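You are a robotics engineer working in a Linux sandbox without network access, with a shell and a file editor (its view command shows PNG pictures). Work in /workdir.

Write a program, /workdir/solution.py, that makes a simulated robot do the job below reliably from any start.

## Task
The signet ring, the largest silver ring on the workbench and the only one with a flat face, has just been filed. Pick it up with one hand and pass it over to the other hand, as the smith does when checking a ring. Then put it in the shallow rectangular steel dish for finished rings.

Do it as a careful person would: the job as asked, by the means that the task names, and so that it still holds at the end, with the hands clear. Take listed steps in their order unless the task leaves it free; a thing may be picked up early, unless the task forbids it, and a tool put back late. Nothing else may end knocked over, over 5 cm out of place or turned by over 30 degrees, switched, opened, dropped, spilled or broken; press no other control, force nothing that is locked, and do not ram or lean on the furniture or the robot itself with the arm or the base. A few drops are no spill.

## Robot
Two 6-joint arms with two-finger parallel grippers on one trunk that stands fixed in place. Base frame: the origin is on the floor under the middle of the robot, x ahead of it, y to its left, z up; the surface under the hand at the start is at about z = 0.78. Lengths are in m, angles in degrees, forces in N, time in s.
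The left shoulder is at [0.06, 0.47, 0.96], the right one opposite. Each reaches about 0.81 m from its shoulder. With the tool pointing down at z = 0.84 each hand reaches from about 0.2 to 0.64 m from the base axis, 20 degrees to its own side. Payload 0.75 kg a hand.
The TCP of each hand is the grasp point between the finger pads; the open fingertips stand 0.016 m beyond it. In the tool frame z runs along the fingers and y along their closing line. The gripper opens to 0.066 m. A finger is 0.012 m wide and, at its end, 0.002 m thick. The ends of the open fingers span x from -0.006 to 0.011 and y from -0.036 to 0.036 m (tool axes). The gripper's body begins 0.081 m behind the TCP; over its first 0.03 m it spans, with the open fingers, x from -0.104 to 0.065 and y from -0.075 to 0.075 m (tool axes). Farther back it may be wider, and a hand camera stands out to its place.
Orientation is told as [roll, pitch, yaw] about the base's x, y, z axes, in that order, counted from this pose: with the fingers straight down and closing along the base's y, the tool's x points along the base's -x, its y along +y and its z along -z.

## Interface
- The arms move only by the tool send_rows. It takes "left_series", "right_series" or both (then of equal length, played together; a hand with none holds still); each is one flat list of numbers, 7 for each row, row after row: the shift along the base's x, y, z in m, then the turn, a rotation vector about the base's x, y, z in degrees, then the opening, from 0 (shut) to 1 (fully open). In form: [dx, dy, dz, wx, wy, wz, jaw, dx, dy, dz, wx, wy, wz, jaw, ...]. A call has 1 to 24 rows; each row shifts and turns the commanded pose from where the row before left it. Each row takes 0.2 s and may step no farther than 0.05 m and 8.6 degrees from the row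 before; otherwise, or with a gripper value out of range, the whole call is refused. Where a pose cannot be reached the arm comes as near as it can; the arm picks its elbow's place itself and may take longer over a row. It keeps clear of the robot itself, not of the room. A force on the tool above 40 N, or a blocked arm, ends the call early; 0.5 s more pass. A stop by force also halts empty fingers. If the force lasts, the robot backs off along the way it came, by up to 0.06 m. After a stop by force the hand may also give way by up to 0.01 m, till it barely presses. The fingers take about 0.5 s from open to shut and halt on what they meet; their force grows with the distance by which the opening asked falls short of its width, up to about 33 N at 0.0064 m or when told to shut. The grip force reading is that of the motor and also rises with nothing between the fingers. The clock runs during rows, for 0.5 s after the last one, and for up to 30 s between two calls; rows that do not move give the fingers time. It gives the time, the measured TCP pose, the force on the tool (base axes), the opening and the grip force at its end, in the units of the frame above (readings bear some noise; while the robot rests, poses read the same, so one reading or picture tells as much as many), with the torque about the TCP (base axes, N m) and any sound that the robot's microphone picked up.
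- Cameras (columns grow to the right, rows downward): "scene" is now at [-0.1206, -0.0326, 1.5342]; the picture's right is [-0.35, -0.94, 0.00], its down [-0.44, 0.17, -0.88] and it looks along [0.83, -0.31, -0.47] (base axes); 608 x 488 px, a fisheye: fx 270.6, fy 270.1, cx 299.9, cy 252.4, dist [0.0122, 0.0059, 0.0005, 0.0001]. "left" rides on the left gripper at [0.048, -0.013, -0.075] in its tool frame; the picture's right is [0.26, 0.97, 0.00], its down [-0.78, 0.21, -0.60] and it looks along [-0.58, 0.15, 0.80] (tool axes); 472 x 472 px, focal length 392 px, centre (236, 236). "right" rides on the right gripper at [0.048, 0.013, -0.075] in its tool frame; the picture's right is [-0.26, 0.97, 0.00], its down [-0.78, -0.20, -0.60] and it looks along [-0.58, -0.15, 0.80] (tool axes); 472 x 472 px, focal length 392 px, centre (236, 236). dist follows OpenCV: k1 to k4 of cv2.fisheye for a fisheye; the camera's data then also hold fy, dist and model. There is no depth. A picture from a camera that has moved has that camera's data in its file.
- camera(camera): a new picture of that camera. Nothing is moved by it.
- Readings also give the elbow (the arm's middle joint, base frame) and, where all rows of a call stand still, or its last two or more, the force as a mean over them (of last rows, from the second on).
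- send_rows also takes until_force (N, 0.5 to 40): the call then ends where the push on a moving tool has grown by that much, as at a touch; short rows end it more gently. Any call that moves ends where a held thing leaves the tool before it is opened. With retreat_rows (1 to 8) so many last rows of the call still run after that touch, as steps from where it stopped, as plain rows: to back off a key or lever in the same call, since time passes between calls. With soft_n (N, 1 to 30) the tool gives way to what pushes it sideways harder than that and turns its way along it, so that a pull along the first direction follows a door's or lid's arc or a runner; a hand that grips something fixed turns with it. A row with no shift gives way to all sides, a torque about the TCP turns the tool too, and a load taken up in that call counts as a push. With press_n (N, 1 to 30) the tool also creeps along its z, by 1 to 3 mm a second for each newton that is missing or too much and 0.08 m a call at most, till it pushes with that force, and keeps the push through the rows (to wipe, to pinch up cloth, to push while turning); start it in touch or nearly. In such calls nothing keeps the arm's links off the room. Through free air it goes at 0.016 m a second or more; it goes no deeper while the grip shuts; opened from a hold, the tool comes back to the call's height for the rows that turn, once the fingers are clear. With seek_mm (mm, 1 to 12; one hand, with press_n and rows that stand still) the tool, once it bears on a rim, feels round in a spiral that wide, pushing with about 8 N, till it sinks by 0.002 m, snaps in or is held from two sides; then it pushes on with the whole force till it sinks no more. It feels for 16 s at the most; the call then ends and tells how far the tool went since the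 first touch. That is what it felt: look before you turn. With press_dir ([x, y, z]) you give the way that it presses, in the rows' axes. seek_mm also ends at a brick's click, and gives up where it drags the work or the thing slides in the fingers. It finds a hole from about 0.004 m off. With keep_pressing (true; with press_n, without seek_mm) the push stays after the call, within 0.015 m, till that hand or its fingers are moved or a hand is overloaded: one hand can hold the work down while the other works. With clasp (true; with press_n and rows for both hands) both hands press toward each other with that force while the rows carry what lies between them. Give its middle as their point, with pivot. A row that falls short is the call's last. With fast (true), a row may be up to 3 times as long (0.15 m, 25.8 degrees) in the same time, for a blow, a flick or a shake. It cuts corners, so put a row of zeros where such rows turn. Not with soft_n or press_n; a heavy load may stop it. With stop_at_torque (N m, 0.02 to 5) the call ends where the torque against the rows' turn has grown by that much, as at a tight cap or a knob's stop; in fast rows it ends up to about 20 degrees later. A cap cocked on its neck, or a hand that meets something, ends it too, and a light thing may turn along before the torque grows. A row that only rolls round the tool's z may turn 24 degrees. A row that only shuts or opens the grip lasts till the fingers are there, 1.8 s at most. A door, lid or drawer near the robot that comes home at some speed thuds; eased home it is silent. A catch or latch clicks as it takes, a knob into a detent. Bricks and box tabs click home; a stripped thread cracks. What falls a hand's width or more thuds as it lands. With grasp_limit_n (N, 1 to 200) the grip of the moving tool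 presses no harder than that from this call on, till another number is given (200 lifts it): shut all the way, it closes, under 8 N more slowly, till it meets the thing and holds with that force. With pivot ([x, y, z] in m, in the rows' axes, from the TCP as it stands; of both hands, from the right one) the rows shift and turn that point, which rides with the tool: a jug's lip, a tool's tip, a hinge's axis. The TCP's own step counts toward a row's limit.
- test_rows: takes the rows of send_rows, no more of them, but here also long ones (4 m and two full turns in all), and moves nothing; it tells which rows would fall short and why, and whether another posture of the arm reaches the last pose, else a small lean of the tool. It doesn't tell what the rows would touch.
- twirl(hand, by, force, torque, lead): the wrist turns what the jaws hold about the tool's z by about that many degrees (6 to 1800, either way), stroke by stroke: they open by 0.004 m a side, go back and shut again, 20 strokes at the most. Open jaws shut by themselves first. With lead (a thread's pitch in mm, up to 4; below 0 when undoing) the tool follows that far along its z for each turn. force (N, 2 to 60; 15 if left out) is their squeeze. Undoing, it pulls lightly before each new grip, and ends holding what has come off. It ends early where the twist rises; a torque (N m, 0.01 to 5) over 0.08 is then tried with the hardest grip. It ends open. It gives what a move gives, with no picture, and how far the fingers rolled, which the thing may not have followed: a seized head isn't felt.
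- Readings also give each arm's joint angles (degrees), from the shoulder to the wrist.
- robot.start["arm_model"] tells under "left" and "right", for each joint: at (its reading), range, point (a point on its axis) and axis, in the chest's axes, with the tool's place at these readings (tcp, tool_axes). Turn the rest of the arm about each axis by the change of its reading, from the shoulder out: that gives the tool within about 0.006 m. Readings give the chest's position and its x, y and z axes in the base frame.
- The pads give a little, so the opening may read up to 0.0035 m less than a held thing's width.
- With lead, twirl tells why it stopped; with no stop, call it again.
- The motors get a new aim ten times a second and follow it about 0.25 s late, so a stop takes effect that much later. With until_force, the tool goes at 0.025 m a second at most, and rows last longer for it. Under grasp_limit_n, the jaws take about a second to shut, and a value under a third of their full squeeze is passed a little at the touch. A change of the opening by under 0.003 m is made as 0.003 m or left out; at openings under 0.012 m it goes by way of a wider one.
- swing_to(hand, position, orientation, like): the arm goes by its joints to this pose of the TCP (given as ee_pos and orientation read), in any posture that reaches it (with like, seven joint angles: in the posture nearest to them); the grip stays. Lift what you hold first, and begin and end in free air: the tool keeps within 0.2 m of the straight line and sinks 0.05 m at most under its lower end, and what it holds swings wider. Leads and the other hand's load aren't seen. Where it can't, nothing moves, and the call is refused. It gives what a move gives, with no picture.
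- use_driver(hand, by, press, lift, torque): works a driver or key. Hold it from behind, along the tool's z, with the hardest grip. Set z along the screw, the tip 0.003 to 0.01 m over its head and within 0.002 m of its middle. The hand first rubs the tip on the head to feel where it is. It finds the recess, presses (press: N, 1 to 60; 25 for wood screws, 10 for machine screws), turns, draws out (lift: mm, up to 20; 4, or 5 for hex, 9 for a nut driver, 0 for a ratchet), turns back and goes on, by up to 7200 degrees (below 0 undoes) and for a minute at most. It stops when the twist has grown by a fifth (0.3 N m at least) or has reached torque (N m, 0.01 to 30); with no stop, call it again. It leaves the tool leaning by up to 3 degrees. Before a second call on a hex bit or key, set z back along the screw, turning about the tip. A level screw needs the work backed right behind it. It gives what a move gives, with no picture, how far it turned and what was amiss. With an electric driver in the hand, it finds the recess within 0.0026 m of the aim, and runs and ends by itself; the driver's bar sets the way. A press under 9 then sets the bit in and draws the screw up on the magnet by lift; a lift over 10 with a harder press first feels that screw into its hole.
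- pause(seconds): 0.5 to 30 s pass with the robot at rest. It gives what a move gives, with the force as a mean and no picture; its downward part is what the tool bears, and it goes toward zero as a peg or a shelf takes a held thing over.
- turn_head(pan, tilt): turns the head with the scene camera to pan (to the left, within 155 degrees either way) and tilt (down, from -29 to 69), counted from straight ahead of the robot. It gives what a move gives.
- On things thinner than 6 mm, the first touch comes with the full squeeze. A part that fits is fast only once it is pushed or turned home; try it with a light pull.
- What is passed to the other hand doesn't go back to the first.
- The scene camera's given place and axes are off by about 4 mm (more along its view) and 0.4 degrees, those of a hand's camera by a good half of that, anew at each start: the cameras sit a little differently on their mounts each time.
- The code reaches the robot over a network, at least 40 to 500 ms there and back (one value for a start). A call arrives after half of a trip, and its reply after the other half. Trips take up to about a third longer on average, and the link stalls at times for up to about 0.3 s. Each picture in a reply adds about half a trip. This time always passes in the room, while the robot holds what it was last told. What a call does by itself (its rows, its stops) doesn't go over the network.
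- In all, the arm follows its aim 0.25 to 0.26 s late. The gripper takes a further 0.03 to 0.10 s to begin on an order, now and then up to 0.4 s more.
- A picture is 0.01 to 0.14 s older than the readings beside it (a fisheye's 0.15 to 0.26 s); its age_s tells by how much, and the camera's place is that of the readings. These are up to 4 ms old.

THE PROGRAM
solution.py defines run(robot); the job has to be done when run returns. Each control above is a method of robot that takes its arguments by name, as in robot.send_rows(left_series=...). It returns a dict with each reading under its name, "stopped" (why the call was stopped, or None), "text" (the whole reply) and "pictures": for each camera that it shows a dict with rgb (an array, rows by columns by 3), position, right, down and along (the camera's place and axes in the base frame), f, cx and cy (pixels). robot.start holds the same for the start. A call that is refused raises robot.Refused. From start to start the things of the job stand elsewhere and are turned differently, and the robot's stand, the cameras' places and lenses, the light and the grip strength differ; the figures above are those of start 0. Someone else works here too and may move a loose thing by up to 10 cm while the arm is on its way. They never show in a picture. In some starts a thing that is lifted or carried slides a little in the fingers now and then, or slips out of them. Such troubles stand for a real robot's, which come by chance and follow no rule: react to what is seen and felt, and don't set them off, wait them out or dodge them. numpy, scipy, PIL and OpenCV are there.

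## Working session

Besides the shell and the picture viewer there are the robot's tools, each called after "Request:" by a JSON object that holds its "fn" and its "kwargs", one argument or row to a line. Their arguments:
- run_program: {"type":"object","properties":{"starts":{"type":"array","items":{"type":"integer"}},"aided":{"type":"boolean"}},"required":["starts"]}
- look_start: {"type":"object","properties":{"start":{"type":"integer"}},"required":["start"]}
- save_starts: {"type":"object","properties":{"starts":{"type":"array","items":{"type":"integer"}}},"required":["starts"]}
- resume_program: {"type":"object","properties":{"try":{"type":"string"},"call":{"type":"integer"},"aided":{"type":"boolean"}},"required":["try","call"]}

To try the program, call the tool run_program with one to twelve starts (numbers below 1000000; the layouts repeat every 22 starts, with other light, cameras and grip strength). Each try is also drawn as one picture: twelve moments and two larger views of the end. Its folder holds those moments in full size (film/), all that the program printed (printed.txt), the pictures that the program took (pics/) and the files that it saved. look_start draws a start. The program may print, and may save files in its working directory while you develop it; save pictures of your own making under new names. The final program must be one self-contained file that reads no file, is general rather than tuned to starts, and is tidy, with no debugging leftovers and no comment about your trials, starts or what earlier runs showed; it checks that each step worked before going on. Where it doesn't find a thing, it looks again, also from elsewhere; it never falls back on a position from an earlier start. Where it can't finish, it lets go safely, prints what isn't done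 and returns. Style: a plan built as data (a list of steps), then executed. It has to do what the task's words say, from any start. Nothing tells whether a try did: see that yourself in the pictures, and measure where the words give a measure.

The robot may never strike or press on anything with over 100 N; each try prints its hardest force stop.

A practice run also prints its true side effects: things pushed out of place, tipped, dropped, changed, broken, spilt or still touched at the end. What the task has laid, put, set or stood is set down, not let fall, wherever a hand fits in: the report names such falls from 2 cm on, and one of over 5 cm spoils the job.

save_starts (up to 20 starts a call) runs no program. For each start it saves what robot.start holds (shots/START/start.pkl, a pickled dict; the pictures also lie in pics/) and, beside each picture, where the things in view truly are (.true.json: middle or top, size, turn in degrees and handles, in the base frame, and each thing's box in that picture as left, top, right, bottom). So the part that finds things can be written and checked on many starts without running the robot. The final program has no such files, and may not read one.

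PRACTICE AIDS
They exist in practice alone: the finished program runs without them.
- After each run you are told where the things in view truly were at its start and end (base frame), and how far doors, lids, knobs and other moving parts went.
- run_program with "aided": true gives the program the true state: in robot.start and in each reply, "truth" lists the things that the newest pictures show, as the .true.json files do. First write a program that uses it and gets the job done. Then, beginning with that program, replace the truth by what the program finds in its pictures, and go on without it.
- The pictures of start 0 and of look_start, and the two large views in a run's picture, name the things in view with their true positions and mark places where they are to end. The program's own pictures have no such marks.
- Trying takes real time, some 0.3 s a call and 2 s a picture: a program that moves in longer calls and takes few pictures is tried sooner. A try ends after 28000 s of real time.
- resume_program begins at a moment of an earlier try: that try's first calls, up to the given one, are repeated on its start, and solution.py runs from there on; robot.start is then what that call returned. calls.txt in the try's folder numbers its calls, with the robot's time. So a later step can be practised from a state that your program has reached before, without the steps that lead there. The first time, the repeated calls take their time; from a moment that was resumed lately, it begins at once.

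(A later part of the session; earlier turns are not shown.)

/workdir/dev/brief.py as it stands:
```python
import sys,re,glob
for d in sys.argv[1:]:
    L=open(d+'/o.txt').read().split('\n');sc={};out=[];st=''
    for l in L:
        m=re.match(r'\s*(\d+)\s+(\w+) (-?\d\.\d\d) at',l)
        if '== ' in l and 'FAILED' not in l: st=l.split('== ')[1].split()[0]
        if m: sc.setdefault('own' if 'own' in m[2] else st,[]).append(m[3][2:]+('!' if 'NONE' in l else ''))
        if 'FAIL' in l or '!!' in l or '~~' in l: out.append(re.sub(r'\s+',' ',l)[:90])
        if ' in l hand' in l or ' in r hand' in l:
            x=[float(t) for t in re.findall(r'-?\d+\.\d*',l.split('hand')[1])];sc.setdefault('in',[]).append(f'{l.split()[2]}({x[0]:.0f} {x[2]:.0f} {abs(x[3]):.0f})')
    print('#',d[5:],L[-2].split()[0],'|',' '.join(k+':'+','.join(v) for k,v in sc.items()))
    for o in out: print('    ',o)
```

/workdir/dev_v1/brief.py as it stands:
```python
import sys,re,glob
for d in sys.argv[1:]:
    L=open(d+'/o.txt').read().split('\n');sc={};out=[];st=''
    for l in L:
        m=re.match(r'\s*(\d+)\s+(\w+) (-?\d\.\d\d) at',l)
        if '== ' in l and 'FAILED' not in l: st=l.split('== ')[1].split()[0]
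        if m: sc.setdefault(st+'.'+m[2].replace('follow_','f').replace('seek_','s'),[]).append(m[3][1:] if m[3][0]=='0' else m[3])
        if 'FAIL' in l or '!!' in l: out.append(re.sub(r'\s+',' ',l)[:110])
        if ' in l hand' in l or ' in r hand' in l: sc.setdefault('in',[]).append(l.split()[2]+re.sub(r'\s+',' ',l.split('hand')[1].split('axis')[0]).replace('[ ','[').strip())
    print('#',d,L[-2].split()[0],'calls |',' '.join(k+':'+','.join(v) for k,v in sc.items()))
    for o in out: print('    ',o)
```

```bash
cd /workdir && ls && ls runs | tail -12 && python dev/brief.py runs/020_* && cat dev/job.py
```

```text
build.sh
cands.pkl
cands2.pkl
dev
dev_v1
feats.pkl
geo.py
hard.pkl
kin.py
montage.py
pics
runs
shots
show.py
solution.py
start0
viz
x1.pkl
014_start21
015_start15
016_start15
017_start18
018_start15
019_start18
020_start11
020_start15
020_start16
020_start18
020_start21
020_start8
# 020_start11 170 | find:46 pick:53,49,03!,48,48,46,62,62 in:l(6 -3 23),l(6 -3 25),l(9 -2 25),r(-0 -6 20) own:40,45 take:66,58,61,55 carry:42 have:38,33,29,21!,34,24!,12!,46,18!,10!,46,23!,50,28,09!,47,28,37,33,33
      23 == FAILED pick up the ring
      73 !! stopped in row 3 (right hand): the held thing left the tool; the commanded pose is 
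      73 move r to [ 567. -150.4 868.4] err [1.3 1.4 2.5] tilt 50 FAIL w 0.0
      82 == FAILED carry it to the dish
      98 == FAILED have it in the second hand
     110 == FAILED have it in the second hand
     123 == FAILED have it in the second hand
     136 == FAILED have it in the second hand
     147 move r to [728.6 -93.6 823.4] err [-12.4 -3.8 -6.5] tilt 50 FAIL w 44.3
     147 == FAILED have it in the second hand
     168 move r to [729.9 -83.5 816.6] err [-20.7 -14.7 14.2] tilt 50 FAIL w 44.3
     168 == FAILED have it in the second hand
# 020_start15 80 | find:84 pick:84,78,78,80,84 in:l(5 -5 28),l(4 -4 28),l(4 -1 29),r(0 -6 27),r(0 -5 27),r(1 -6 28) own:56,73,88,68 take:49,54,49,49,42 carry:79 set:61,46 see:78,59
# 020_start16 123 | find:73 pick:63,10!,66,70,65,68,81,76,75,70,65 in:l(12 -3 36),l(10 -2 36),l(6 -6 40),l(7 -7 41),l(7 -7 40),r(-4 -5 27),r(-3 -4 27),r(-3 -4 27) own:45,65,76,72,63 take:65,68,58,65,50,53,53 carry:65 set:44,33 see:67,75
      19 == FAILED pick up the ring
      43 !! stopped in row 4 (left hand): the held thing left the tool; the commanded pose is n
      43 move l to [470. 0. 920.] err [200.6 155.6 -69.1] tilt 90 FAIL w 0.0
      43 == FAILED hold the ring out
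# 020_start18 93 | find:84 pick:57,06!,47,44,41,46,48,41,55,45,45,42,44,44,41,50,41,43
      20 == FAILED pick up the ring
      34 move l to [658.4 17.9 784.6] err [-12.8 9.8 15.1] tilt 50 FAIL w 43.9
      34 == FAILED pick up the ring
      47 move l to [658.5 17.6 784.6] err [-15. 11.8 17.1] tilt 50 FAIL w 43.9
      47 == FAILED pick up the ring
      64 move l to [658.5 17.8 784.7] err [-14.1 12. 17.2] tilt 50 FAIL w 43.9
      64 == FAILED pick up the ring
      78 move l to [658.7 17.5 784.4] err [-14.3 11.6 18.1] tilt 50 FAIL w 43.9
      78 == FAILED pick up the ring
      91 move l to [658.8 18.1 784.5] err [-14.4 13.4 14.9] tilt 50 FAIL w 43.9
      91 == FAILED pick up the ring
# 020_start21 98 | find:79 pick:52,49,09!,20!,49,53,49,45 in:l(5 -7 38),l(1 0 36),l(2 -2 37),r(-1 -5 25),r(-4 -2 19),r(-2 -4 20) own:41,81,43,54 take:86,72,68,62,61 carry:77 set:59,41 see:72,93
      22 == FAILED pick up the ring
# 020_start8 74 | find:66 pick:53,52,82,02 in:l(6 -3 23),l(7 -5 24),l(6 -3 24),r(1 -5 26),r(1 -4 26),r(1 -5 25) own:36,71,64,49 take:78,67,65,67 carry:57 set:48,32 see:66,64


# ---------------------------------------------------------------- the hands

OPENING = 0.044                          # with which a hand goes for the ring


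class Hand(Arm):
    """An arm with its gripper and camera."""

    def __init__(self, robot, side):
        super().__init__(robot, side)
        camera = View(robot.start["pictures"][side])
        self.lens, self.lens_axes = (camera.position - self.position) @ self.rotation, camera.axes @ self.rotation
        self.lens_error = np.zeros(3)
        self.outward = np.sign(self.shoulder[1])
        self.ring = None                 # the ring's pose in the tool frame while it is held

    def picture(self):
        view = View(self.robot.camera(camera=self.side)["pictures"][self.side])
        self.rotation = Rotation.from_matrix(view.axes.T @ self.lens_axes).as_matrix()
        self.position = view.position - self.rotation @ self.lens
        view.position += self.rotation @ self.lens_error
        return view

    def look(self, past_ring=True):
        """A picture without the hand's own fingers and, unless told otherwise, without what they hold."""
        view, fingers = self.picture(), Fingers(self.width)
        for side in (-1, 1):
            corners = np.vstack([fingers.section(side, back) for back in (0.0, 0.07)])
            view.hide(self.position + corners @ self.rotation.T)
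        if past_ring and self.ring:
            view.hide(self.position + self.load() @ self.rotation.T)
        return view

    def calibrate(self):
        """Find how the camera sits on its mount from where it sees the fingertips."""
        view = self.picture()
        tips = Fingers(self.width).locate(view, self.position, [self.rotation], 0.01, spread(1, 0.025, 2))
        if tips.score > FINGER_SCORE:
            self.lens_error += (self.position - tips.centre) @ self.rotation
        return tips.score > FINGER_SCORE

    def holds(self):
        """Whether the fingers, told afresh to shut, still have the ring between them."""
        if self.ring:
            self.grip(0.0)
            if not 0.007 < self.width < 0.031:
                self.release()
        return self.ring is not None

    def shut_on(self, ring):
        """Close by stages, since a polished ring shoots out of fingers that snap shut."""
        for opening in (0.029, 0.019):
            self.grip(opening)
        self.note(ring)
        self.ring.centre[1] = 0.0
        return self.holds()

    def release(self, opening=OPENING):
        self.grip(opening)
        self.ring = None

    def note(self, ring):
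        self.ring = Sighting(ring.score, (ring.centre - self.position) @ self.rotation, self.rotation.T @ ring.axes)

    def held(self):
        """The held ring's pose in the base frame."""
        return Sighting(self.ring.score, self.position + self.rotation @ self.ring.centre, self.rotation @ self.ring.axes)

    def load(self):
        """Points round the held ring, in the tool frame."""
        return self.ring.centre + RING.HULL @ self.ring.axes.T

    def check_hold(self):
        """See how the ring now sits between the fingers; False if it is gone."""
        if not self.holds():
            return False
        view = self.look(past_ring=False)
        ring = follow_own_ring(view, self.held(), self.rotation[:, 1])
        if ring:
            self.note(ring)
        return True

    def setting_place(self, point, axes):
        """Where the fingertips are when the held ring is over a point and it, or a fingertip, touches down there."""
        lowest = (np.vstack([self.load(), Fingers(self.width).section(1, 0.0)]) @ axes[2]).min()
        return point - (axes @ self.ring.centre) * [1, 1, 0] - lowest * UP

    def set_down(self, point, axes):
        if not self.settle(self.setting_place(point, axes), axes, 0.002, 0.006, tries=2) or not self.holds():
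            return False
        self.release(self.width + 0.012)
        self.back_off(0.0, 0.04)
        return True

    def back_off(self, distance, rise=0.0):
        return self.move(self.position - distance * self.rotation[:, 2] + rise * UP, self.rotation)

    def hover(self, spot, lookout):
        """Hold the camera over a spot; False if that is out of reach."""
        axes = self.lean_for(spot)
        if axes is None:
            return False
        if self.position[2] < BENCH + 0.04:
            self.back_off(0.0, 0.04)
        return self.settle(spot + axes @ lookout, axes, 0.008, 0.04, tries=2)

    def park(self):
        """Go aside, out of the scene camera's view of the bench."""
        place = np.array([0.40, 0.40 * self.outward, BENCH + 0.15])
        if np.linalg.norm(self.position - place) < 0.03:
            return True
        if self.position[2] < BENCH + 0.07:
            self.back_off(0.06, 0.03)
        if self.ring is None:
            self.jaw = OPENING / FULL_OPENING
        return self.move(place, self.leaning(place, LEAST_TILT), 0.04)

    def close_in(self, axes, thing, goal, follow, way):
        """Steer by the camera toward the goal that a thing sets; gives the thing as last seen, or None.

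        The way lists offsets from the goal in the tool frame, each with the error that is allowed there.
        """
        for offset, allowed in way:
            stride, centres = max(0.006, np.linalg.norm(offset) / 4), []
            for _ in range(4):
                if not self.settle(goal(thing) + axes @ offset, axes, allowed / 2, stride, tries=3):
                    return None
                thing = follow(self.look(), thing)
                if thing is None:
                    return None
                centres.append(thing.centre)
                thing = thing._replace(centre=np.median(centres, axis=0))
                error = np.linalg.norm(goal(thing) + axes @ offset - self.position)
                if error < allowed:
                    break
            if error > 2 * allowed:
                return None
        return thing


# ---------------------------------------------------------------- the job

RING_LOOKOUT, DISH_LOOKOUT = np.array([0.025, 0, -0.11]), np.array([0.02, 0, -0.13])
PICK_WAY = [([0.005, 0, -0.055], 0.006), ([0, 0, -0.025], 0.004), ([0, 0, 0], 0.003)]
TAKE_WAY = [([0.005, 0, -0.05], 0.006), ([0, 0, -0.025], 0.003), ([0, 0, 0], 0.0025)]
PLACE_WAY = [([0, 0, -0.07], 0.01), ([-0.008, 0, -0.035], 0.008)]
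MEETING = np.array([0.47, 0.0, BENCH + 0.14])
HEAD_POSES = [(0, 45), (15, 50), (-15, 50)]


class Job:
    """The steps of the job; each tells whether it worked."""

    def __init__(self, robot):
        self.robot = robot
        self.hands = [Hand(robot, "left"), Hand(robot, "right")]
        self.giver, self.taker = self.hands
        self.dish = None
        self.misses = 0                  # searches in a row that found nothing

    def get_ready(self):
        return all([hand.park() and hand.calibrate() for hand in self.hands])

    def spots(self, height, pick):
        """Where a thing may be: first what the scene camera suggests, then, after a miss, the whole bench."""
        for hand in self.hands:
            hand.park()
        pan, tilt = HEAD_POSES[self.misses % len(HEAD_POSES)]
        self.robot.turn_head(pan=pan, tilt=tilt)
        self.robot.pause(seconds=0.5)
        yield from pick(BenchMap(View(self.robot.camera(camera="scene")["pictures"]["scene"]), BENCH + height))[:5]
        if self.dish:
            yield np.r_[self.dish.centre[:2], BENCH + height]
        if self.misses:
            for row, x in enumerate(spread(0.56, 0.1, 2)):
                for y in spread(0, 0.1 * (-1) ** row, 3):
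                    yield np.array([x, y, BENCH + height])

    def search(self, spots, hands, lookout, seek):
        """Look over spot after spot with the nearest of these hands; gives the hand and what it found, or None."""
        for spot in spots:
            hand = min(hands, key=lambda hand: np.linalg.norm(spot - hand.shoulder))
            for other in self.hands:
                if other is not hand:
                    other.park()
            thing = seek(hand.look(), spot) if hand.hover(spot, lookout) else None
            if thing:
                self.misses = 0
                return hand, thing
        self.misses += 1
        return None, None

    def find_dish(self):
        """The hand that is nearer to the dish will be the second one."""
        spots = self.spots(DISH.HEIGHT, BenchMap.dish_spots)
        hand, self.dish = self.search(spots, self.hands, DISH_LOOKOUT, seek_dish)
        if hand is self.giver:
            self.giver, self.taker = self.taker, self.giver
        return self.dish is not None

    def fetch(self, hand):
        """Have the ring in this hand, picking it up from the bench unless it is there already."""
        if hand.holds():
            return True
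        _, ring = self.search(self.spots(RING.WIDTH / 2, BenchMap.ring_spots), [hand], RING_LOOKOUT, seek_ring)
        if ring is None:
            return False
        axes = hand.lean_for(ring.centre)
        if axes is None:
            axes = hand.rotation
        beyond = 0.0135 * axes[:, 2] * [1, 1, 0] - 0.001 * UP
        ring = hand.close_in(axes, ring, lambda seen: seen.centre + beyond, follow_ring, PICK_WAY)
        if ring is None or not hand.shut_on(ring):
            return False
        return hand.settle(hand.position + 0.05 * UP, axes, 0.02, 0.012, tries=1) and hand.check_hold()

    def hold_out(self):
        """Turn the ring's underside toward the other hand, the fingers above and below it."""
        giver = self.giver
        bore = giver.ring.axes[:, 2]
        bend = np.clip(np.degrees(np.arctan(bore[0] / bore[2])), 15, 50)
        along = turn(UP * giver.outward * bend / 2) @ [0, -giver.outward, 0]
        closing = -giver.outward * UP
        axes = np.column_stack([np.cross(closing, along), closing, along])
        return giver.settle(MEETING, axes, 0.005, tries=2) and giver.check_hold()

    def take(self):
        """Close the other hand on the ring, its fingers crosswise between those of the first."""
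        giver, taker = self.giver, self.taker
        ring = giver.held()
        bore = unit(ring.axes[:, 2] * [1, 1, 0]) * np.sign(ring.axes[1, 2]) * giver.outward
        closing = np.cross(bore, UP)
        axes = turn(-closing * LEAST_TILT) @ np.column_stack([UP, closing, bore])
        lookout = ring.centre + axes @ [0.015, 0, -0.095]
        if not taker.settle(lookout, axes, 0.006, tries=2):
            return False
        ring = seek_offered_ring(taker.look(), ring)
        ring = ring and taker.close_in(axes, ring, lambda seen: seen.centre + 0.005 * axes[:, 2], follow_ring, TAKE_WAY)
        if ring and taker.shut_on(ring) and taker.width > 0.019:
            return True
        taker.release()
        taker.back_off(0.09)
        return False

    def let_go(self):
        """Open the first hand and see that the second has the ring alone."""
        self.giver.release()
        passed = self.taker.holds()
        self.giver.back_off(0.08)
        return passed

    def over_dish(self):
        """Carry the ring to the dish, looking for that again if it has been moved."""
        self.giver.park()
        spots = chain([self.dish.centre], self.spots(DISH.HEIGHT, BenchMap.dish_spots))
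        _, dish = self.search(spots, [self.taker], DISH_LOOKOUT, seek_dish)
        self.dish = dish or self.dish
        return dish is not None and self.taker.check_hold()

    def set_in_dish(self):
        taker = self.taker
        axes = taker.lean_for(self.dish.centre - DISH.HEIGHT * UP)
        if axes is None:
            return False
        dish = taker.close_in(axes, self.dish, lambda seen: taker.setting_place(seen.centre - DISH.DEPTH * UP, axes),
                              follow_dish, PLACE_WAY)
        if dish is None or not taker.check_hold():
            return False
        self.dish = dish
        return taker.set_down(dish.centre - DISH.DEPTH * UP, axes)

    def see_in_dish(self):
        taker = self.taker
        taker.grip(OPENING)
        for lookout in (RING_LOOKOUT, RING_LOOKOUT + [-0.015, 0.015, 0.02]):
            taker.hover(self.dish.centre, lookout)
            view = taker.look()
            dish = seek_dish(view, self.dish.centre)
            ring = dish and seek_ring(view, dish.centre - (DISH.DEPTH - RING.WIDTH / 2) * UP)
            if ring and lies_in(dish, ring.centre):
                return True
        return False

    def withdraw(self):
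        return all([hand.park() for hand in self.hands])

    def give_up(self):
        """Lay the ring on the free bench in front of the robot, if a hand has it, and clear both hands."""
        spot = np.r_[MEETING[:2], BENCH]
        for hand in sorted(self.hands, key=lambda hand: hand.ring is not None):
            if hand.holds():
                hand.hover(spot, RING_LOOKOUT)
                hand.set_down(spot, hand.leaning(spot, LEAST_TILT))
            hand.park()


Step = namedtuple("Step", "name action back_to")
PLAN = [
    Step("get ready", Job.get_ready, "get ready"),
    Step("find the dish", Job.find_dish, "find the dish"),
    Step("pick up the ring", lambda job: job.fetch(job.giver), "pick up the ring"),
    Step("hold the ring out", Job.hold_out, "pick up the ring"),
    Step("take it with the other hand", Job.take, "pick up the ring"),
    Step("let go with the first hand", Job.let_go, "pick up the ring"),
    Step("have it in the second hand", lambda job: job.fetch(job.taker), "have it in the second hand"),
    Step("carry it to the dish", Job.over_dish, "have it in the second hand"),
    Step("set it in the dish", Job.set_in_dish, "have it in the second hand"),
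    Step("see it lie in the dish", Job.see_in_dish, "have it in the second hand"),
    Step("withdraw", Job.withdraw, "withdraw"),
]
TRIES_A_STEP, MISSES_ALLOWED = 6, 2


def run(robot):
    job, names = Job(robot), [step.name for step in PLAN]
    index, failures = 0, Counter()
    while index < len(PLAN):
        step = PLAN[index]
        if step.action(job):
            index += 1
            continue
        failures[step.name] += 1
        if failures[step.name] == TRIES_A_STEP or job.misses > MISSES_ALLOWED:
            job.give_up()
            print("Not done:", ", ".join(names[index:]))
            return
        print(f"Could not {step.name}; going back to '{step.back_to}'.")
        index = names.index(step.back_to)
    print("The ring has been passed over and lies in the dish.")
```

```bash
cd /workdir && cat dev/arm.py dev/find.py
```

```text
from collections import Counter, namedtuple
from itertools import chain

import cv2
import numpy as np
from scipy.spatial.transform import Rotation

UP = np.array([0.0, 0.0, 1.0])
TOOL_DOWN = np.diag([-1.0, 1.0, -1.0])
FULL_OPENING = 0.066
TIP = np.array([0.004, 0.0, 0.016])      # middle of the fingertips, in the tool frame
JOINTS = [0, 1, 3, 4, 5, 6]              # the third of the seven listed joints is fixed
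FRICTION = np.array([0.12, 1.05, 0.38, 0.1, 0.2, 0.1])   # half of each joint's dead band, degrees
ROW_SHIFT, ROW_TURN, ROWS_A_CALL = 0.045, 8.0, 24
BENT_ELBOW = 56                          # straighter than this, friction reads as a force near the stop limit
LEAST_TILT = 25                          # degrees by which a hand leans outward at the bench


def turn(vector):
    """Rotation matrix of a rotation vector in degrees."""
    return Rotation.from_rotvec(vector, degrees=True).as_matrix()


def turn_between(start, end):
    """Rotation vector, in degrees, that takes one set of axes to another."""
    return Rotation.from_matrix(end @ start.T).as_rotvec(degrees=True)


def unit(vector):
    return np.asarray(vector, float) / np.linalg.norm(vector)


class Arm:
    """One arm. Poses are those of the point midway between the fingertips."""

    def __init__(self, robot, side):
        self.robot, self.side = robot, side
        model, chest = robot.start["arm_model"][side], np.array(robot.start["chest position"])
        self.zero = np.array(model["at"])[JOINTS]
        self.points = np.array(model["point"])[JOINTS] + chest
        self.axes = np.array([unit(model["axis"][j]) for j in JOINTS])
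        self.limits = np.array(model["range"])[JOINTS]
        self.tool_axes = Rotation.from_matrix(np.array(model["tool_axes"]).T).as_matrix()
        self.tool_point = np.array(model["tcp"]) + chest + self.tool_axes @ TIP
        self.shoulder = self.points[1]
        self.read(robot.start)
        self.jaw = min(1.0, self.width / FULL_OPENING)
        self.aim = self.joints.copy()
        self.band_middle = np.zeros(6)

    def forward(self, joints):
        """Tip position, tool axes and Jacobian at these joint angles."""
        rotation, shift, axes, points = np.eye(3), np.zeros(3), [], []
        steps = turn(self.axes * (joints - self.zero)[:, None])
        for axis, point, step in zip(self.axes, self.points, steps):
            axes.append(rotation @ axis)
            points.append(rotation @ point + shift)
            shift = shift + rotation @ (point - step @ point)
            rotation = rotation @ step
        tip = rotation @ self.tool_point + shift
        jacobian = np.vstack([np.cross(axes, tip - np.array(points)).T, np.transpose(axes)])
        return tip, rotation @ self.tool_axes, jacobian

    def inverse(self, position, rotation, seed):
        """Joint angles near the seed that give this pose, or None."""
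        joints = np.array(seed, float)
        for _ in range(60):
            tip, axes, jacobian = self.forward(joints)
            error = np.r_[position - tip, np.radians(turn_between(axes, rotation))]
            if np.abs(error).max() < 2e-5:
                return joints
            step = np.linalg.solve(jacobian.T @ jacobian + 1e-6 * np.eye(6), jacobian.T @ error)
            joints += np.degrees(step) / max(1.0, np.abs(step).max() / 0.25)
        return None

    def read(self, reply):
        name = self.side + "_"
        self.rotation = Rotation.from_euler("xyz", reply[name + "orientation"], degrees=True).as_matrix() @ TOOL_DOWN
        self.position = np.array(reply[name + "ee_pos"]) + self.rotation @ TIP
        self.width = reply[name + "width"]
        coarse = np.array(reply[name + "joint angles"])[JOINTS]
        tip, _, jacobian = self.forward(coarse)
        self.joints = coarse + np.degrees(np.linalg.pinv(jacobian[:3], 0.05) @ (self.position - tip))

    def route(self, position, rotation, stride):
        """Joint angles along the straight way to a pose, or None where it leaves the arm's reach."""
        start, axes, _ = self.forward(self.joints)
        twist = turn_between(axes, rotation)
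        count = int(max(np.linalg.norm(position - start) / stride, np.linalg.norm(twist) / 6.0)) + 1
        path = [self.joints]
        for part in np.arange(1, count + 1) / count:
            joints = self.inverse(start + part * (position - start), turn(part * twist) @ axes, path[-1])
            if joints is None or np.any(joints < self.limits[:, 0] + 2) or np.any(joints > self.limits[:, 1] - 2):
                return None
            path.append(joints)
        return path

    def play(self, aims):
        """Send the rows that lead the commanded pose through these joint angles. True if all of them ran."""
        rows = []
        for aim in aims:
            (p0, r0, _), (p1, r1, _) = self.forward(self.aim), self.forward(aim)
            shift, twist = (p1 - r1 @ TIP) - (p0 - r0 @ TIP), turn_between(r0, r1)
            count = int(max(np.linalg.norm(shift) / ROW_SHIFT, np.linalg.norm(twist) / ROW_TURN)) + 1
            rows += [[*(shift / count), *(twist / count), self.jaw]] * count
            self.aim = aim
        for first in range(0, len(rows), ROWS_A_CALL):
            series = [float(x) for row in rows[first:first + ROWS_A_CALL] for x in row]
            if not self.send(series):
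                self.aim = self.joints + self.band_middle
                return False
        return True

    def send(self, series):
        try:
            reply = self.robot.send_rows(**{self.side + "_series": series})
        except self.robot.Refused:
            return False
        self.read(reply)
        return not reply["stopped"] and "out of reach" not in reply["text"]

    def move(self, position, rotation, stride=0.03):
        """Go straight to a pose, leading each joint by its friction. True if the whole way was run."""
        path = self.route(np.asarray(position, float), rotation, stride)
        if path is None:
            return False
        lead, anchor, heading, aims = self.aim - self.joints, path[0], np.zeros(6), []
        for before, joints in zip(path, path[1:]):
            going = np.abs(joints - anchor) > 0.04
            heading = np.where(going, np.sign(joints - anchor), heading)
            anchor = np.where(going, joints, anchor)
            wanted = np.where(heading != 0, self.band_middle + heading * FRICTION, lead)
            if np.abs(wanted - lead).max() > 0.5:
                aims.append(before + wanted)
            lead = wanted
            aims.append(joints + lead)
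        if not self.play(aims + aims[-1:]):
            return False
        lead = self.aim - self.joints
        moved = np.where(np.abs(self.joints - path[0]) > 0.1, heading, 0)
        kept = np.clip(self.band_middle, lead - FRICTION, lead + FRICTION)
        self.band_middle = np.where(moved != 0, lead - moved * FRICTION, kept)
        return True

    def settle(self, position, rotation, within=0.0015, stride=0.03, tries=4):
        """Move to a pose and correct until the readings agree with it."""
        for _ in range(tries):
            if not self.move(position, rotation, stride):
                return False
            if np.linalg.norm(self.position - position) < within:
                break
        return True

    def grip(self, opening):
        self.jaw = opening / FULL_OPENING
        self.play([self.aim] * 3)

    def leaning(self, point, tilt):
        """Tool axes that lean by so many degrees from straight down, away from the shoulder toward a point."""
        offset = point - self.shoulder
        return turn(UP * np.degrees(np.arctan2(offset[1], offset[0]))) @ turn([0, -tilt, 0]) @ TOOL_DOWN

    def lean_for(self, point):
        """The steepest tool axes with which the arm reaches a point at ease, or None if it cannot."""
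        found = None
        for tilt in range(LEAST_TILT, 51, 5):
            axes = self.leaning(point, tilt)
            joints = self.inverse(point, axes, self.joints)
            if joints is not None and joints[1] < self.limits[1, 1] - 4 and joints[2] > 22:
                found = axes
                if joints[2] > BENT_ELBOW:
                    break
        return found


# ---------------------------------------------------------------- finding things with a hand camera

BENCH = 0.78
RING_SCORE, DISH_SCORE, FINGER_SCORE = 0.28, 0.34, 0.4


def spread(middle, step, count):
    return middle + step * np.arange(-count, count + 1)


def turned(axes, yaws):
    return [axes @ turn(UP * yaw) for yaw in yaws]


def best_of(fits):
    return max(fits, key=lambda fit: fit.score)


def on_bench(thing, height):
    """Whether a sighting fits something that lies level at this height over the bench."""
    return thing is not None and abs(thing.centre[2] - BENCH - height) < 0.025 and abs(thing.axes[2, 2]) > 0.96


def follow_ring(view, ring):
    """The ring close to where it was, or None."""
    fit = RING.locate(view, ring.centre, turned(ring.axes, range(0, 360, 15)), 0.012, spread(1, 0.04, 3))
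    return fit if fit.score > RING_SCORE else None


def follow_own_ring(view, ring, closing):
    """The ring in the camera's own hand, where it may have swung about the fingers' closing line, or None."""
    fit = best_of(RING.locate(view, ring.centre, turned(turn(closing * swing) @ ring.axes, spread(0, 15, 3)),
                              0.008, spread(1, 0.04, 2), tries=3) for swing in spread(0, 13, 3))
    return fit if fit.score > RING_SCORE else None


def seek_ring(view, spot):
    """The ring lying on the bench round a spot, or None."""
    guesses = [spot + [x, y, 0] for x in spread(0, 0.04, 1) for y in spread(0, 0.04, 1)]
    attitudes = turned(np.eye(3), range(0, 360, 20))
    ring = best_of(RING.locate(view, guess, attitudes, 0.024, spread(1, 0.08, 1), tries=2) for guess in guesses)
    ring = follow_ring(view, ring) if ring.score > 0 else None
    return ring if on_bench(ring, RING.WIDTH / 2) else None


def seek_offered_ring(view, ring):
    """The ring in the other hand, whose readings may be some centimetres off, or None."""
    guesses = [ring.centre + [x, y, 0] @ view.axes for x in spread(0, 0.03, 1) for y in spread(0, 0.03, 1)]
    attitudes = turned(ring.axes, spread(0, 15, 2))
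    ring = best_of(RING.locate(view, guess, attitudes, 0.018, spread(1, 0.05, 3), tries=2) for guess in guesses)
    return follow_ring(view, ring) if ring.score > 0 else None


def follow_dish(view, dish):
    """The dish, of which only a part may show, where it was, or None."""
    fit = DISH.locate(view, dish.centre, turned(dish.axes, spread(0, 2, 1)), 0.005, spread(1, 0.015, 2))
    return fit if fit.score > DISH_SCORE / 2 else None


def seek_dish(view, spot):
    """The dish on the bench round a spot, or None."""
    dish = DISH.locate(view, spot, turned(np.eye(3), range(0, 180, 6)), 0.04, spread(1, 0.03, 4))
    dish = follow_dish(view, dish) if dish.score > 0 else None
    return dish if on_bench(dish, DISH.HEIGHT) and dish.score > DISH_SCORE else None


def lies_in(dish, point):
    return np.all(np.abs((point - dish.centre) @ dish.axes)[:2] < DISH.SIZE / 2 - 0.008)
```

```bash
cd /workdir && cat runs/020_start11/o.txt | sed -n 1,260p | cut -c1-190
```

```text
  0 == get ready
  1    move l to [400. 400. 930.] err [-3.7  2.   3.8] tilt 25  w 44.0
  2    lens True [-6.1  1.8  5.6]
  3    move r to [ 400. -400.  930.] err [-2.5 -0.3  5.7] tilt 25  w 44.0
  4    lens True [-1.3 -1.7  0.7]
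  4 == find the dish
  8    move r to [ 567.9 -143.3  866.2] err [ -8.4   2.9 -17.3] tilt 50  w 44.0
  9    move r to [ 567.9 -143.3  866.2] err [ 1.7 -1.9 -1.7] tilt 50  w 44.0
 10    seek_dish 0.46 at [662.1 -90.4 800.1] moved [-0.4 -7.9  2.1] axis [-0.4  0.  57.3] true [0.664, -0.094, 0.789] tilt 0
 10 == pick up the ring
 11    move r to [ 400. -400.  930.] err [ 23.1 -59.   27.7] tilt 25  w 44.0
 15    move r to [ 400. -400.  930.] err [-0.7 -2.7 -5.8] tilt 25  w 44.0
 16    move l to [427.4  42.4 874.6] err [ -4.   -0.9 -15.6] tilt 25  w 44.0
 17    move l to [427.4  42.4 874.6] err [-0.7 -0.8 -2. ] tilt 25  w 44.0
 18    seek_ring 0.53 at [465.4 -10.9 786.8] moved [-7.1 -0.9  1.3] axis [-0.4 -3.7 57.2] true [0.47, -0.01, 0.786] tilt 1
 19    move l to [451.2   6.  833.6] err [-0.7  0.7  0.5] tilt 25  w 44.0
 20    follow_ring 0.49 at [465.  -12.4 785.6] moved [-0.4 -1.5 -1.2] axis [-0.4 -5.3 57.1] true [0.47, -0.01, 0.786] tilt 1
 21    move l to [461.9  -8.7 807.2] err [-1.   1.6 -0.9] tilt 25  w 44.0
 22    move l to [461.9  -8.7 807.2] err [ 0.5 -0.8 -0.2] tilt 25  w 44.0
 23    follow_ring 0.03 at [478.2 -11.4 759.4] moved [ 13.2   1.  -26.2] axis [  0.2 -14.1  55.5] true [0.391, -0.045, 0.786] tilt 1 NONE
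 23 == FAILED pick up the ring
 23 == pick up the ring
 24    move l to [445.8   9.8 891.5] err [ 0.9 -0.6 -0.6] tilt 25  w 44.0
 25    move l to [400. 400. 930.] err [ 0.7 -0.9 10.7] tilt 25  w 44.0
 29    move l to [354.9  15.5 874.6] err [ -3.4   2.9 -11.4] tilt 25  w 44.0
 30    move l to [354.9  15.5 874.6] err [ 1.  -1.7 -0.1] tilt 25  w 44.0
 31    seek_ring 0.48 at [386.3 -45.9 786.6] moved [-6.2 -3.4  1.1] axis [ 2.4 -2.9 57.2] true [0.391, -0.045, 0.786] tilt 1
 32    move l to [374.5 -27.3 833.3] err [ 1.   1.5 -2.3] tilt 25  w 44.0
 33    follow_ring 0.48 at [385.1 -47.1 787.2] moved [-1.2 -1.1  0.6] axis [ 0.3 -4.4 57.1] true [0.391, -0.045, 0.786] tilt 1
 34    move l to [382.5 -42.9 808.8] err [-1.3  0.3  0.2] tilt 25  w 44.0
 35    follow_ring 0.46 at [384.7 -48.3 786.8] moved [-0.3 -1.3 -0.4] axis [ 0.5 -3.6 57.2] true [0.391, -0.045, 0.786] tilt 1
 36    move l to [387.8 -53.1 785.8] err [ 0.3  0.5 -1.3] tilt 25  w 44.0
 37    follow_ring 0.62 at [385.6 -50.8 784.4] moved [ 0.9 -2.4 -2.3] axis [-2.9 -1.2 57.2] true [0.391, -0.045, 0.786] tilt 1
 38    move l to [388.7 -55.6 783.4] err [ 0.3 -0.2  0.6] tilt 25  w 44.0
 39    follow_ring 0.62 at [385.6 -50.9 784.3] moved [ 0.  -0.2 -0.1] axis [-3.1 -0.8 57.2] true [0.391, -0.045, 0.786] tilt 1
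 40    grip l 0.029 -> 29.1
 41    grip l 0.019 -> 22.9
 41    in l hand [ 5.6  1.6 -2.8] axis [-23.   -3.  -52.4]
 42    grip l 0.000 -> 22.6
 43    move l to [387.4 -57.1 834.2] err [ 0.5 -0.2 -4.8] tilt 25  w 22.9
 44    grip l 0.000 -> 22.6
 45    follow_own_ring 0.40 at [383.9 -52.3 830.7] moved [-0.5  0.   0.1] axis [ 0.3 -1.7 57.3] true [0.388, -0.048, 0.831] tilt 3
 45    in l hand [ 5.9 -0.4 -3. ] axis [-25.1  -0.8 -51.5]
 45 == hold the ring out
 46    move l to [470.   0. 920.] err [-7.3 -5.6  3.4] tilt 90  w 22.3
 47    move l to [470.   0. 920.] err [-0.9  0.   0.1] tilt 90  w 22.3
 48    grip l 0.000 -> 22.3
 49    follow_own_ring 0.45 at [460.3   1.  920.8] moved [-2.9 -1.2  0.1] axis [12.6 55.9 -0.1] true [0.483, 0.015, 0.929] tilt 92
 49    in l hand [ 9.  -0.5 -2.5] axis [-24.7  -0.1 -51.7]
 49 == take it with the other hand
 51    move r to [442.8 -76.8 974.6] err [ -5.9   1.6 -13.3] tilt 65  w 44.0
 52    move r to [442.8 -76.8 974.6] err [0.2 0.5 2.7] tilt 65  w 44.0
 53    seek_offered_ring 0.66 at [478.7  13.2 919.9] moved [18.3 12.2 -1. ] axis [11.6 56.  -2.6] true [0.484, 0.015, 0.929] tilt 92
 54    move r to [470.1 -24.5 943.4] err [-0.1 -0.9 -4.3] tilt 65  w 44.0
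 55    move r to [470.1 -24.5 943.4] err [0.3 0.9 0.7] tilt 65  w 44.0
 56    follow_ring 0.58 at [478.9  14.5 921.6] moved [0.3 1.3 1.8] axis [10.  56.3 -3.5] true [0.484, 0.015, 0.928] tilt 92
 57    move r to [474.9  -3.2 930.1] err [-1.6 -2.7 -2.6] tilt 65  w 44.0
 58    move r to [474.9  -3.2 930.1] err [0.5 0.7 0. ] tilt 65  w 44.0
 59    follow_ring 0.61 at [478.8  15.3 922.2] moved [-0.1  0.8  0.6] axis [10.2 56.3 -3.7] true [0.485, 0.015, 0.928] tilt 92
 60    move r to [479.8  19.7 920.1] err [-0.2 -0.7 -1.2] tilt 65  w 44.0
 61    move r to [479.8  19.7 920.1] err [-0.3  0.8 -0.4] tilt 65  w 44.0
 62    follow_ring 0.55 at [479.   15.6 922.6] moved [0.2 0.3 0.3] axis [ 8.7 56.5 -3.9] true [0.485, 0.015, 0.927] tilt 92
 63    grip r 0.029 -> 29.1
 64    grip r 0.019 -> 22.0
 64    in r hand [-0.2  0.1 -6. ] axis [20.5 -3.6 53.4]
 65    grip r 0.000 -> 21.7
 65 == let go with the first hand
 66    grip l 0.044 -> 44.3
 67    grip r 0.000 -> 21.7
 68    move l to [453.7  78.2 918.1] err [0.1 0.4 0.7] tilt 90  w 44.3
 68 == have it in the second hand
 69    grip r 0.000 -> 21.7
 69 == carry it to the dish
 70    move l to [400. 400. 930.] err [ 3.5  3.4 11.9] tilt 25  w 44.3
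 72    move r to [ 567.  -150.4  868.4] err [-4.4 -4.6 -7.8] tilt 50  w 21.7
 73    !! stopped in row 3 (right hand): the held thing left the tool; the commanded pose is now the measured one | t: 139.5 left_ee_pos: [0.3997, 0.4056, 0.9582] left_orientation: [0.4, -26
 73    move r to [ 567.  -150.4  868.4] err [1.3 1.4 2.5] tilt 50 FAIL w 0.0
 74    move r to [ 400. -400.  930.] err [ 10.8 -35.5  11.5] tilt 25  w 0.0
 78    move r to [ 564.8 -158.2  875.8] err [ -7.8   3.2 -13.1] tilt 45  w 0.0
 79    move r to [ 564.8 -158.2  875.8] err [ 2.1  1.3 -0.8] tilt 45  w 0.0
 80    seek_dish 0.42 at [662.9 -88.5 800.2] moved [ 7.9 14.   2.2] axis [-0.8 -0.3 57.3] true [0.664, -0.094, 0.789] tilt 0
 81    grip r 0.000 -> 0.0
 82    grip r 0.044 -> 44.3
 82 == FAILED carry it to the dish
 82 == have it in the second hand
 83    move r to [ 400. -400.  930.] err [ 1.4 -6.1  7.4] tilt 25  w 44.3
 87    move r to [ 536.1 -154.8  868.3] err [ -2.6   1.5 -12.3] tilt 30  w 44.3
 88    move r to [ 536.1 -154.8  868.3] err [-0.7  0.3 -0.6] tilt 30  w 44.3
 89    seek_ring 0.38 at [ 606.3 -127.6  793.9] moved [  6.3 -15.1   8.4] axis [-9.4 -5.5 56.2] true [0.605, -0.13, 0.791] tilt 90
 90    move r to [ 587.6 -139.3  840.7] err [-1.3 -1.7 -1.9] tilt 25  w 44.3
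 91    follow_ring 0.33 at [ 606.9 -128.3  793.7] moved [ 0.6 -0.7 -0.3] axis [ 7.8 -3.4 56.7] true [0.605, -0.13, 0.791] tilt 90
 92    move r to [ 602.8 -130.8  815.3] err [-1.8 -0.1 -1.5] tilt 25  w 44.3
 93    move r to [ 602.8 -130.8  815.3] err [1.5 0.  0.6] tilt 25  w 44.3
 94    follow_ring 0.29 at [ 608.1 -127.6  792.4] moved [ 1.2  0.7 -1.3] axis [ 7.8 -2.5 56.7] true [0.605, -0.13, 0.791] tilt 90
 95    move r to [ 613.  -124.5  791.4] err [0.2 1.7 6.2] tilt 25  w 44.3
 96    move r to [ 613.  -124.5  791.4] err [0.3 1.6 5.8] tilt 25  w 44.6
 97    move r to [ 613.  -124.5  791.4] err [0.8 1.7 5.7] tilt 25  w 44.6
 98    follow_ring 0.21 at [ 617.  -123.4  785.3] moved [ 8.9  4.1 -7.1] axis [ 5.9  0.6 57. ] true [0.605, -0.13, 0.791] tilt 90 NONE
 98 == FAILED have it in the second hand
 98 == have it in the second hand
 99    move r to [ 591.9 -136.5  881.4] err [ -1.5  -3.3 -19.5] tilt 25  w 44.3
100    move r to [ 400. -400.  930.] err [ 3.6 -1.4 15.1] tilt 25  w 44.3
104    move r to [ 575.9 -100.9  837.1] err [ -8.3  -1.1 -17.1] tilt 50  w 44.3
105    move r to [ 575.9 -100.9  837.1] err [-0.   0.6 -1.5] tilt 50  w 44.3
106    seek_ring 0.34 at [665.6 -24.3 782.3] moved [ 8.1 18.2 -3.2] axis [-8.  -1.7 56.7] true [0.605, -0.13, 0.791] tilt 90
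107    move r to [637.3 -44.8 813. ] err [ 3.4 -4.  -2.1] tilt 50  w 44.3
108    move r to [637.3 -44.8 813. ] err [-2.1  2.4 -1.5] tilt 50  w 44.3
109    move r to [637.3 -44.8 813. ] err [-1.6  0.3 -3.2] tilt 50  w 44.3
110    follow_ring 0.24 at [659.3 -31.5 784.5] moved [-6.3 -7.2  2.1] axis [-11.6  -0.   56.1] true [0.605, -0.13, 0.791] tilt 90 NONE
110 == FAILED have it in the second hand
110 == have it in the second hand
111    move r to [599.4 -71.7 878.5] err [ 2.5 -0.   4.6] tilt 50  w 44.3
112    move r to [ 400. -400.  930.] err [ 2.5 -3.1 12.9] tilt 25  w 44.3
116    move r to [383.2  -1.9 874.6] err [ -1.4  -1.2 -15.5] tilt 25  w 44.3
117    move r to [383.2  -1.9 874.6] err [-0.1 -0.2  1.1] tilt 25  w 44.3
118    seek_ring 0.12 at [446.1 138.2 783.8] moved [23.6 83.2 -1.7] axis [11.3  7.1 55.7] true [0.605, -0.13, 0.791] tilt 90 NONE
119    move r to [ 575.9 -100.9  837.1] err [-2.6 -0.5 -0.8] tilt 50  w 44.3
120    seek_ring 0.46 at [730.2 -81.5 790.8] moved [ 72.7 -39.    5.3] axis [11.5 -1.8 56.1] true [0.605, -0.13, 0.791] tilt 90
121    move r to [ 702.  -101.9  821.6] err [ 0.3 -7.8 -6.3] tilt 50  w 44.3
122    move r to [ 702.  -101.9  821.6] err [-0.6  0.   0. ] tilt 50  w 44.3
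123    follow_ring 0.18 at [747.1 -58.9 786.2] moved [16.8 22.6 -4.6] axis [ 8.7  2.9 56.6] true [0.605, -0.13, 0.791] tilt 90 NONE
123 == FAILED have it in the second hand
123 == have it in the second hand
124    move r to [ 664.8 -128.5  890.3] err [ 4.   1.1 -1.2] tilt 50  w 44.3
125    move r to [ 400. -400.  930.] err [ 4.9 -3.4 11.8] tilt 25  w 44.3
129    move r to [383.2  -1.9 874.6] err [ -5.7  -0.2 -11.6] tilt 25  w 44.3
130    move r to [383.2  -1.9 874.6] err [-0.6 -1.  -0.2] tilt 25  w 44.3
131    seek_ring 0.10 at [452.  148.3 793.1] moved [29.5 93.3  7.6] axis [-18.8  13.2  52.5] true [0.605, -0.13, 0.791] tilt 90 NONE
132    move r to [ 573.4 -103.3  837.1] err [-1.4  1.3 -1.1] tilt 50  w 44.3
133    seek_ring 0.46 at [727.9 -82.9 791.3] moved [ 72.9 -37.9   5.8] axis [11.8 -2.6 56. ] true [0.605, -0.13, 0.791] tilt 90
134    move r to [ 699.5 -103.4  821.7] err [ 1.6 -8.5 -2.1] tilt 50  w 44.3
135    move r to [ 699.5 -103.4  821.7] err [ 0.2  0.5 -0.9] tilt 50  w 44.3
136    follow_ring 0.23 at [737.6 -62.3 791.1] moved [ 9.7 20.6 -0.2] axis [16.6 -5.2 54.6] true [0.605, -0.13, 0.791] tilt 90 NONE
136 == FAILED have it in the second hand
136 == have it in the second hand
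137    move r to [ 662.8 -129.9  889.3] err [ 0.6  2.6 -3.1] tilt 50  w 44.3
138    move r to [ 400. -400.  930.] err [ 4.2 -5.1 14.4] tilt 25  w 44.3
142    move r to [ 573.5 -101.1  837.1] err [ -9.1   1.5 -15.3] tilt 50  w 44.3
143    move r to [ 573.5 -101.1  837.1] err [ 0.5 -0.7 -2.4] tilt 50  w 44.3
144    seek_ring 0.50 at [745.2 -76.9 786.6] moved [ 90.2 -34.4   1.1] axis [11.4 -0.2 56.2] true [0.605, -0.13, 0.791] tilt 90
145    move r to [717.  -97.4 817.4] err [  4.  -13.   -4.4] tilt 50  w 44.3
146    move r to [717.  -97.4 817.4] err [-0.9 -0.2 -0.3] tilt 50  w 44.3
147    follow_ring 0.28 at [756.8 -73.1 792.6] moved [11.6  3.8  6. ] axis [13.2 -2.2 55.7] true [0.605, -0.13, 0.791] tilt 90
147    move r to [728.6 -93.6 823.4] err [-12.4  -3.8  -6.5] tilt 50 FAIL w 44.3
147 == FAILED have it in the second hand
147 == have it in the second hand
148    move r to [ 679.4 -124.3  885.8] err [ 5.   2.1 -1.9] tilt 50  w 44.3
149    move r to [ 400. -400.  930.] err [ 0.7  1.  12.4] tilt 25  w 44.3
153    move r to [383.2  -1.9 874.6] err [  0.5  -3.8 -13. ] tilt 25  w 44.3
154    move r to [383.2  -1.9 874.6] err [ 0.5 -0.  -1. ] tilt 25  w 44.3
155    seek_ring 0.09 at [483.3  91.5 794.7] moved [60.8 36.5  9.2] axis [-5.6 16.4 54.6] true [0.605, -0.13, 0.791] tilt 90 NONE
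156    move r to [ 575.9 -100.9  837.1] err [ 1.6  0.9 -1.6] tilt 50  w 44.3
157    seek_ring 0.47 at [719.7 -85.3 794.1] moved [ 62.2 -42.8   8.6] axis [12.2 -1.4 56. ] true [0.605, -0.13, 0.791] tilt 90
158    move r to [ 691.4 -105.8  824.7] err [ 0.3 -8.6 -2.9] tilt 50  w 44.3
159    move r to [ 691.4 -105.8  824.7] err [ 0.2 -0.5 -0.5] tilt 50  w 44.3
160    follow_ring 0.28 at [711.7 -77.5 801.4] moved [-8.   7.8  7.4] axis [17.2 -3.9 54.5] true [0.605, -0.13, 0.791] tilt 90
161    move r to [683.4 -98.  832. ] err [ 1.2 -0.9 -5.1] tilt 50  w 44.3
162    move r to [683.4 -98.  832. ] err [0.4 0.8 1. ] tilt 50  w 44.3
163    follow_ring 0.37 at [739.9 -76.6 799.7] moved [28.2  0.9 -1.7] axis [15.4 -3.1 55.1] true [0.605, -0.13, 0.791] tilt 90
164    move r to [697.5 -97.6 831.2] err [-0.9 -0.1  3. ] tilt 50  w 44.3
165    move r to [697.5 -97.6 831.2] err [-0.7 -0.   0.8] tilt 50  w 44.3
166    follow_ring 0.33 at [737.3 -79.1 801.5] moved [11.5 -2.1  1. ] axis [17.1 -3.1 54.6] true [0.605, -0.13, 0.791] tilt 90
167    move r to [708.9 -98.  832. ] err [-0.2 -0.1 -0.9] tilt 50  w 44.3
168    follow_ring 0.33 at [736.7 -81.3 802.7] moved [-0.6 -3.8  1.2] axis [18.4 -3.3 54.2] true [0.605, -0.13, 0.791] tilt 90
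168    move r to [729.9 -83.5 816.6] err [-20.7 -14.7  14.2] tilt 50 FAIL w 44.3
168 == FAILED have it in the second hand
169    move r to [ 672.1 -125.3  899.4] err [ 1.   1.1 -2.3] tilt 50  w 44.3
170    move r to [ 400. -400.  930.] err [ 6.2 -2.  14.5] tilt 25  w 44.3
```

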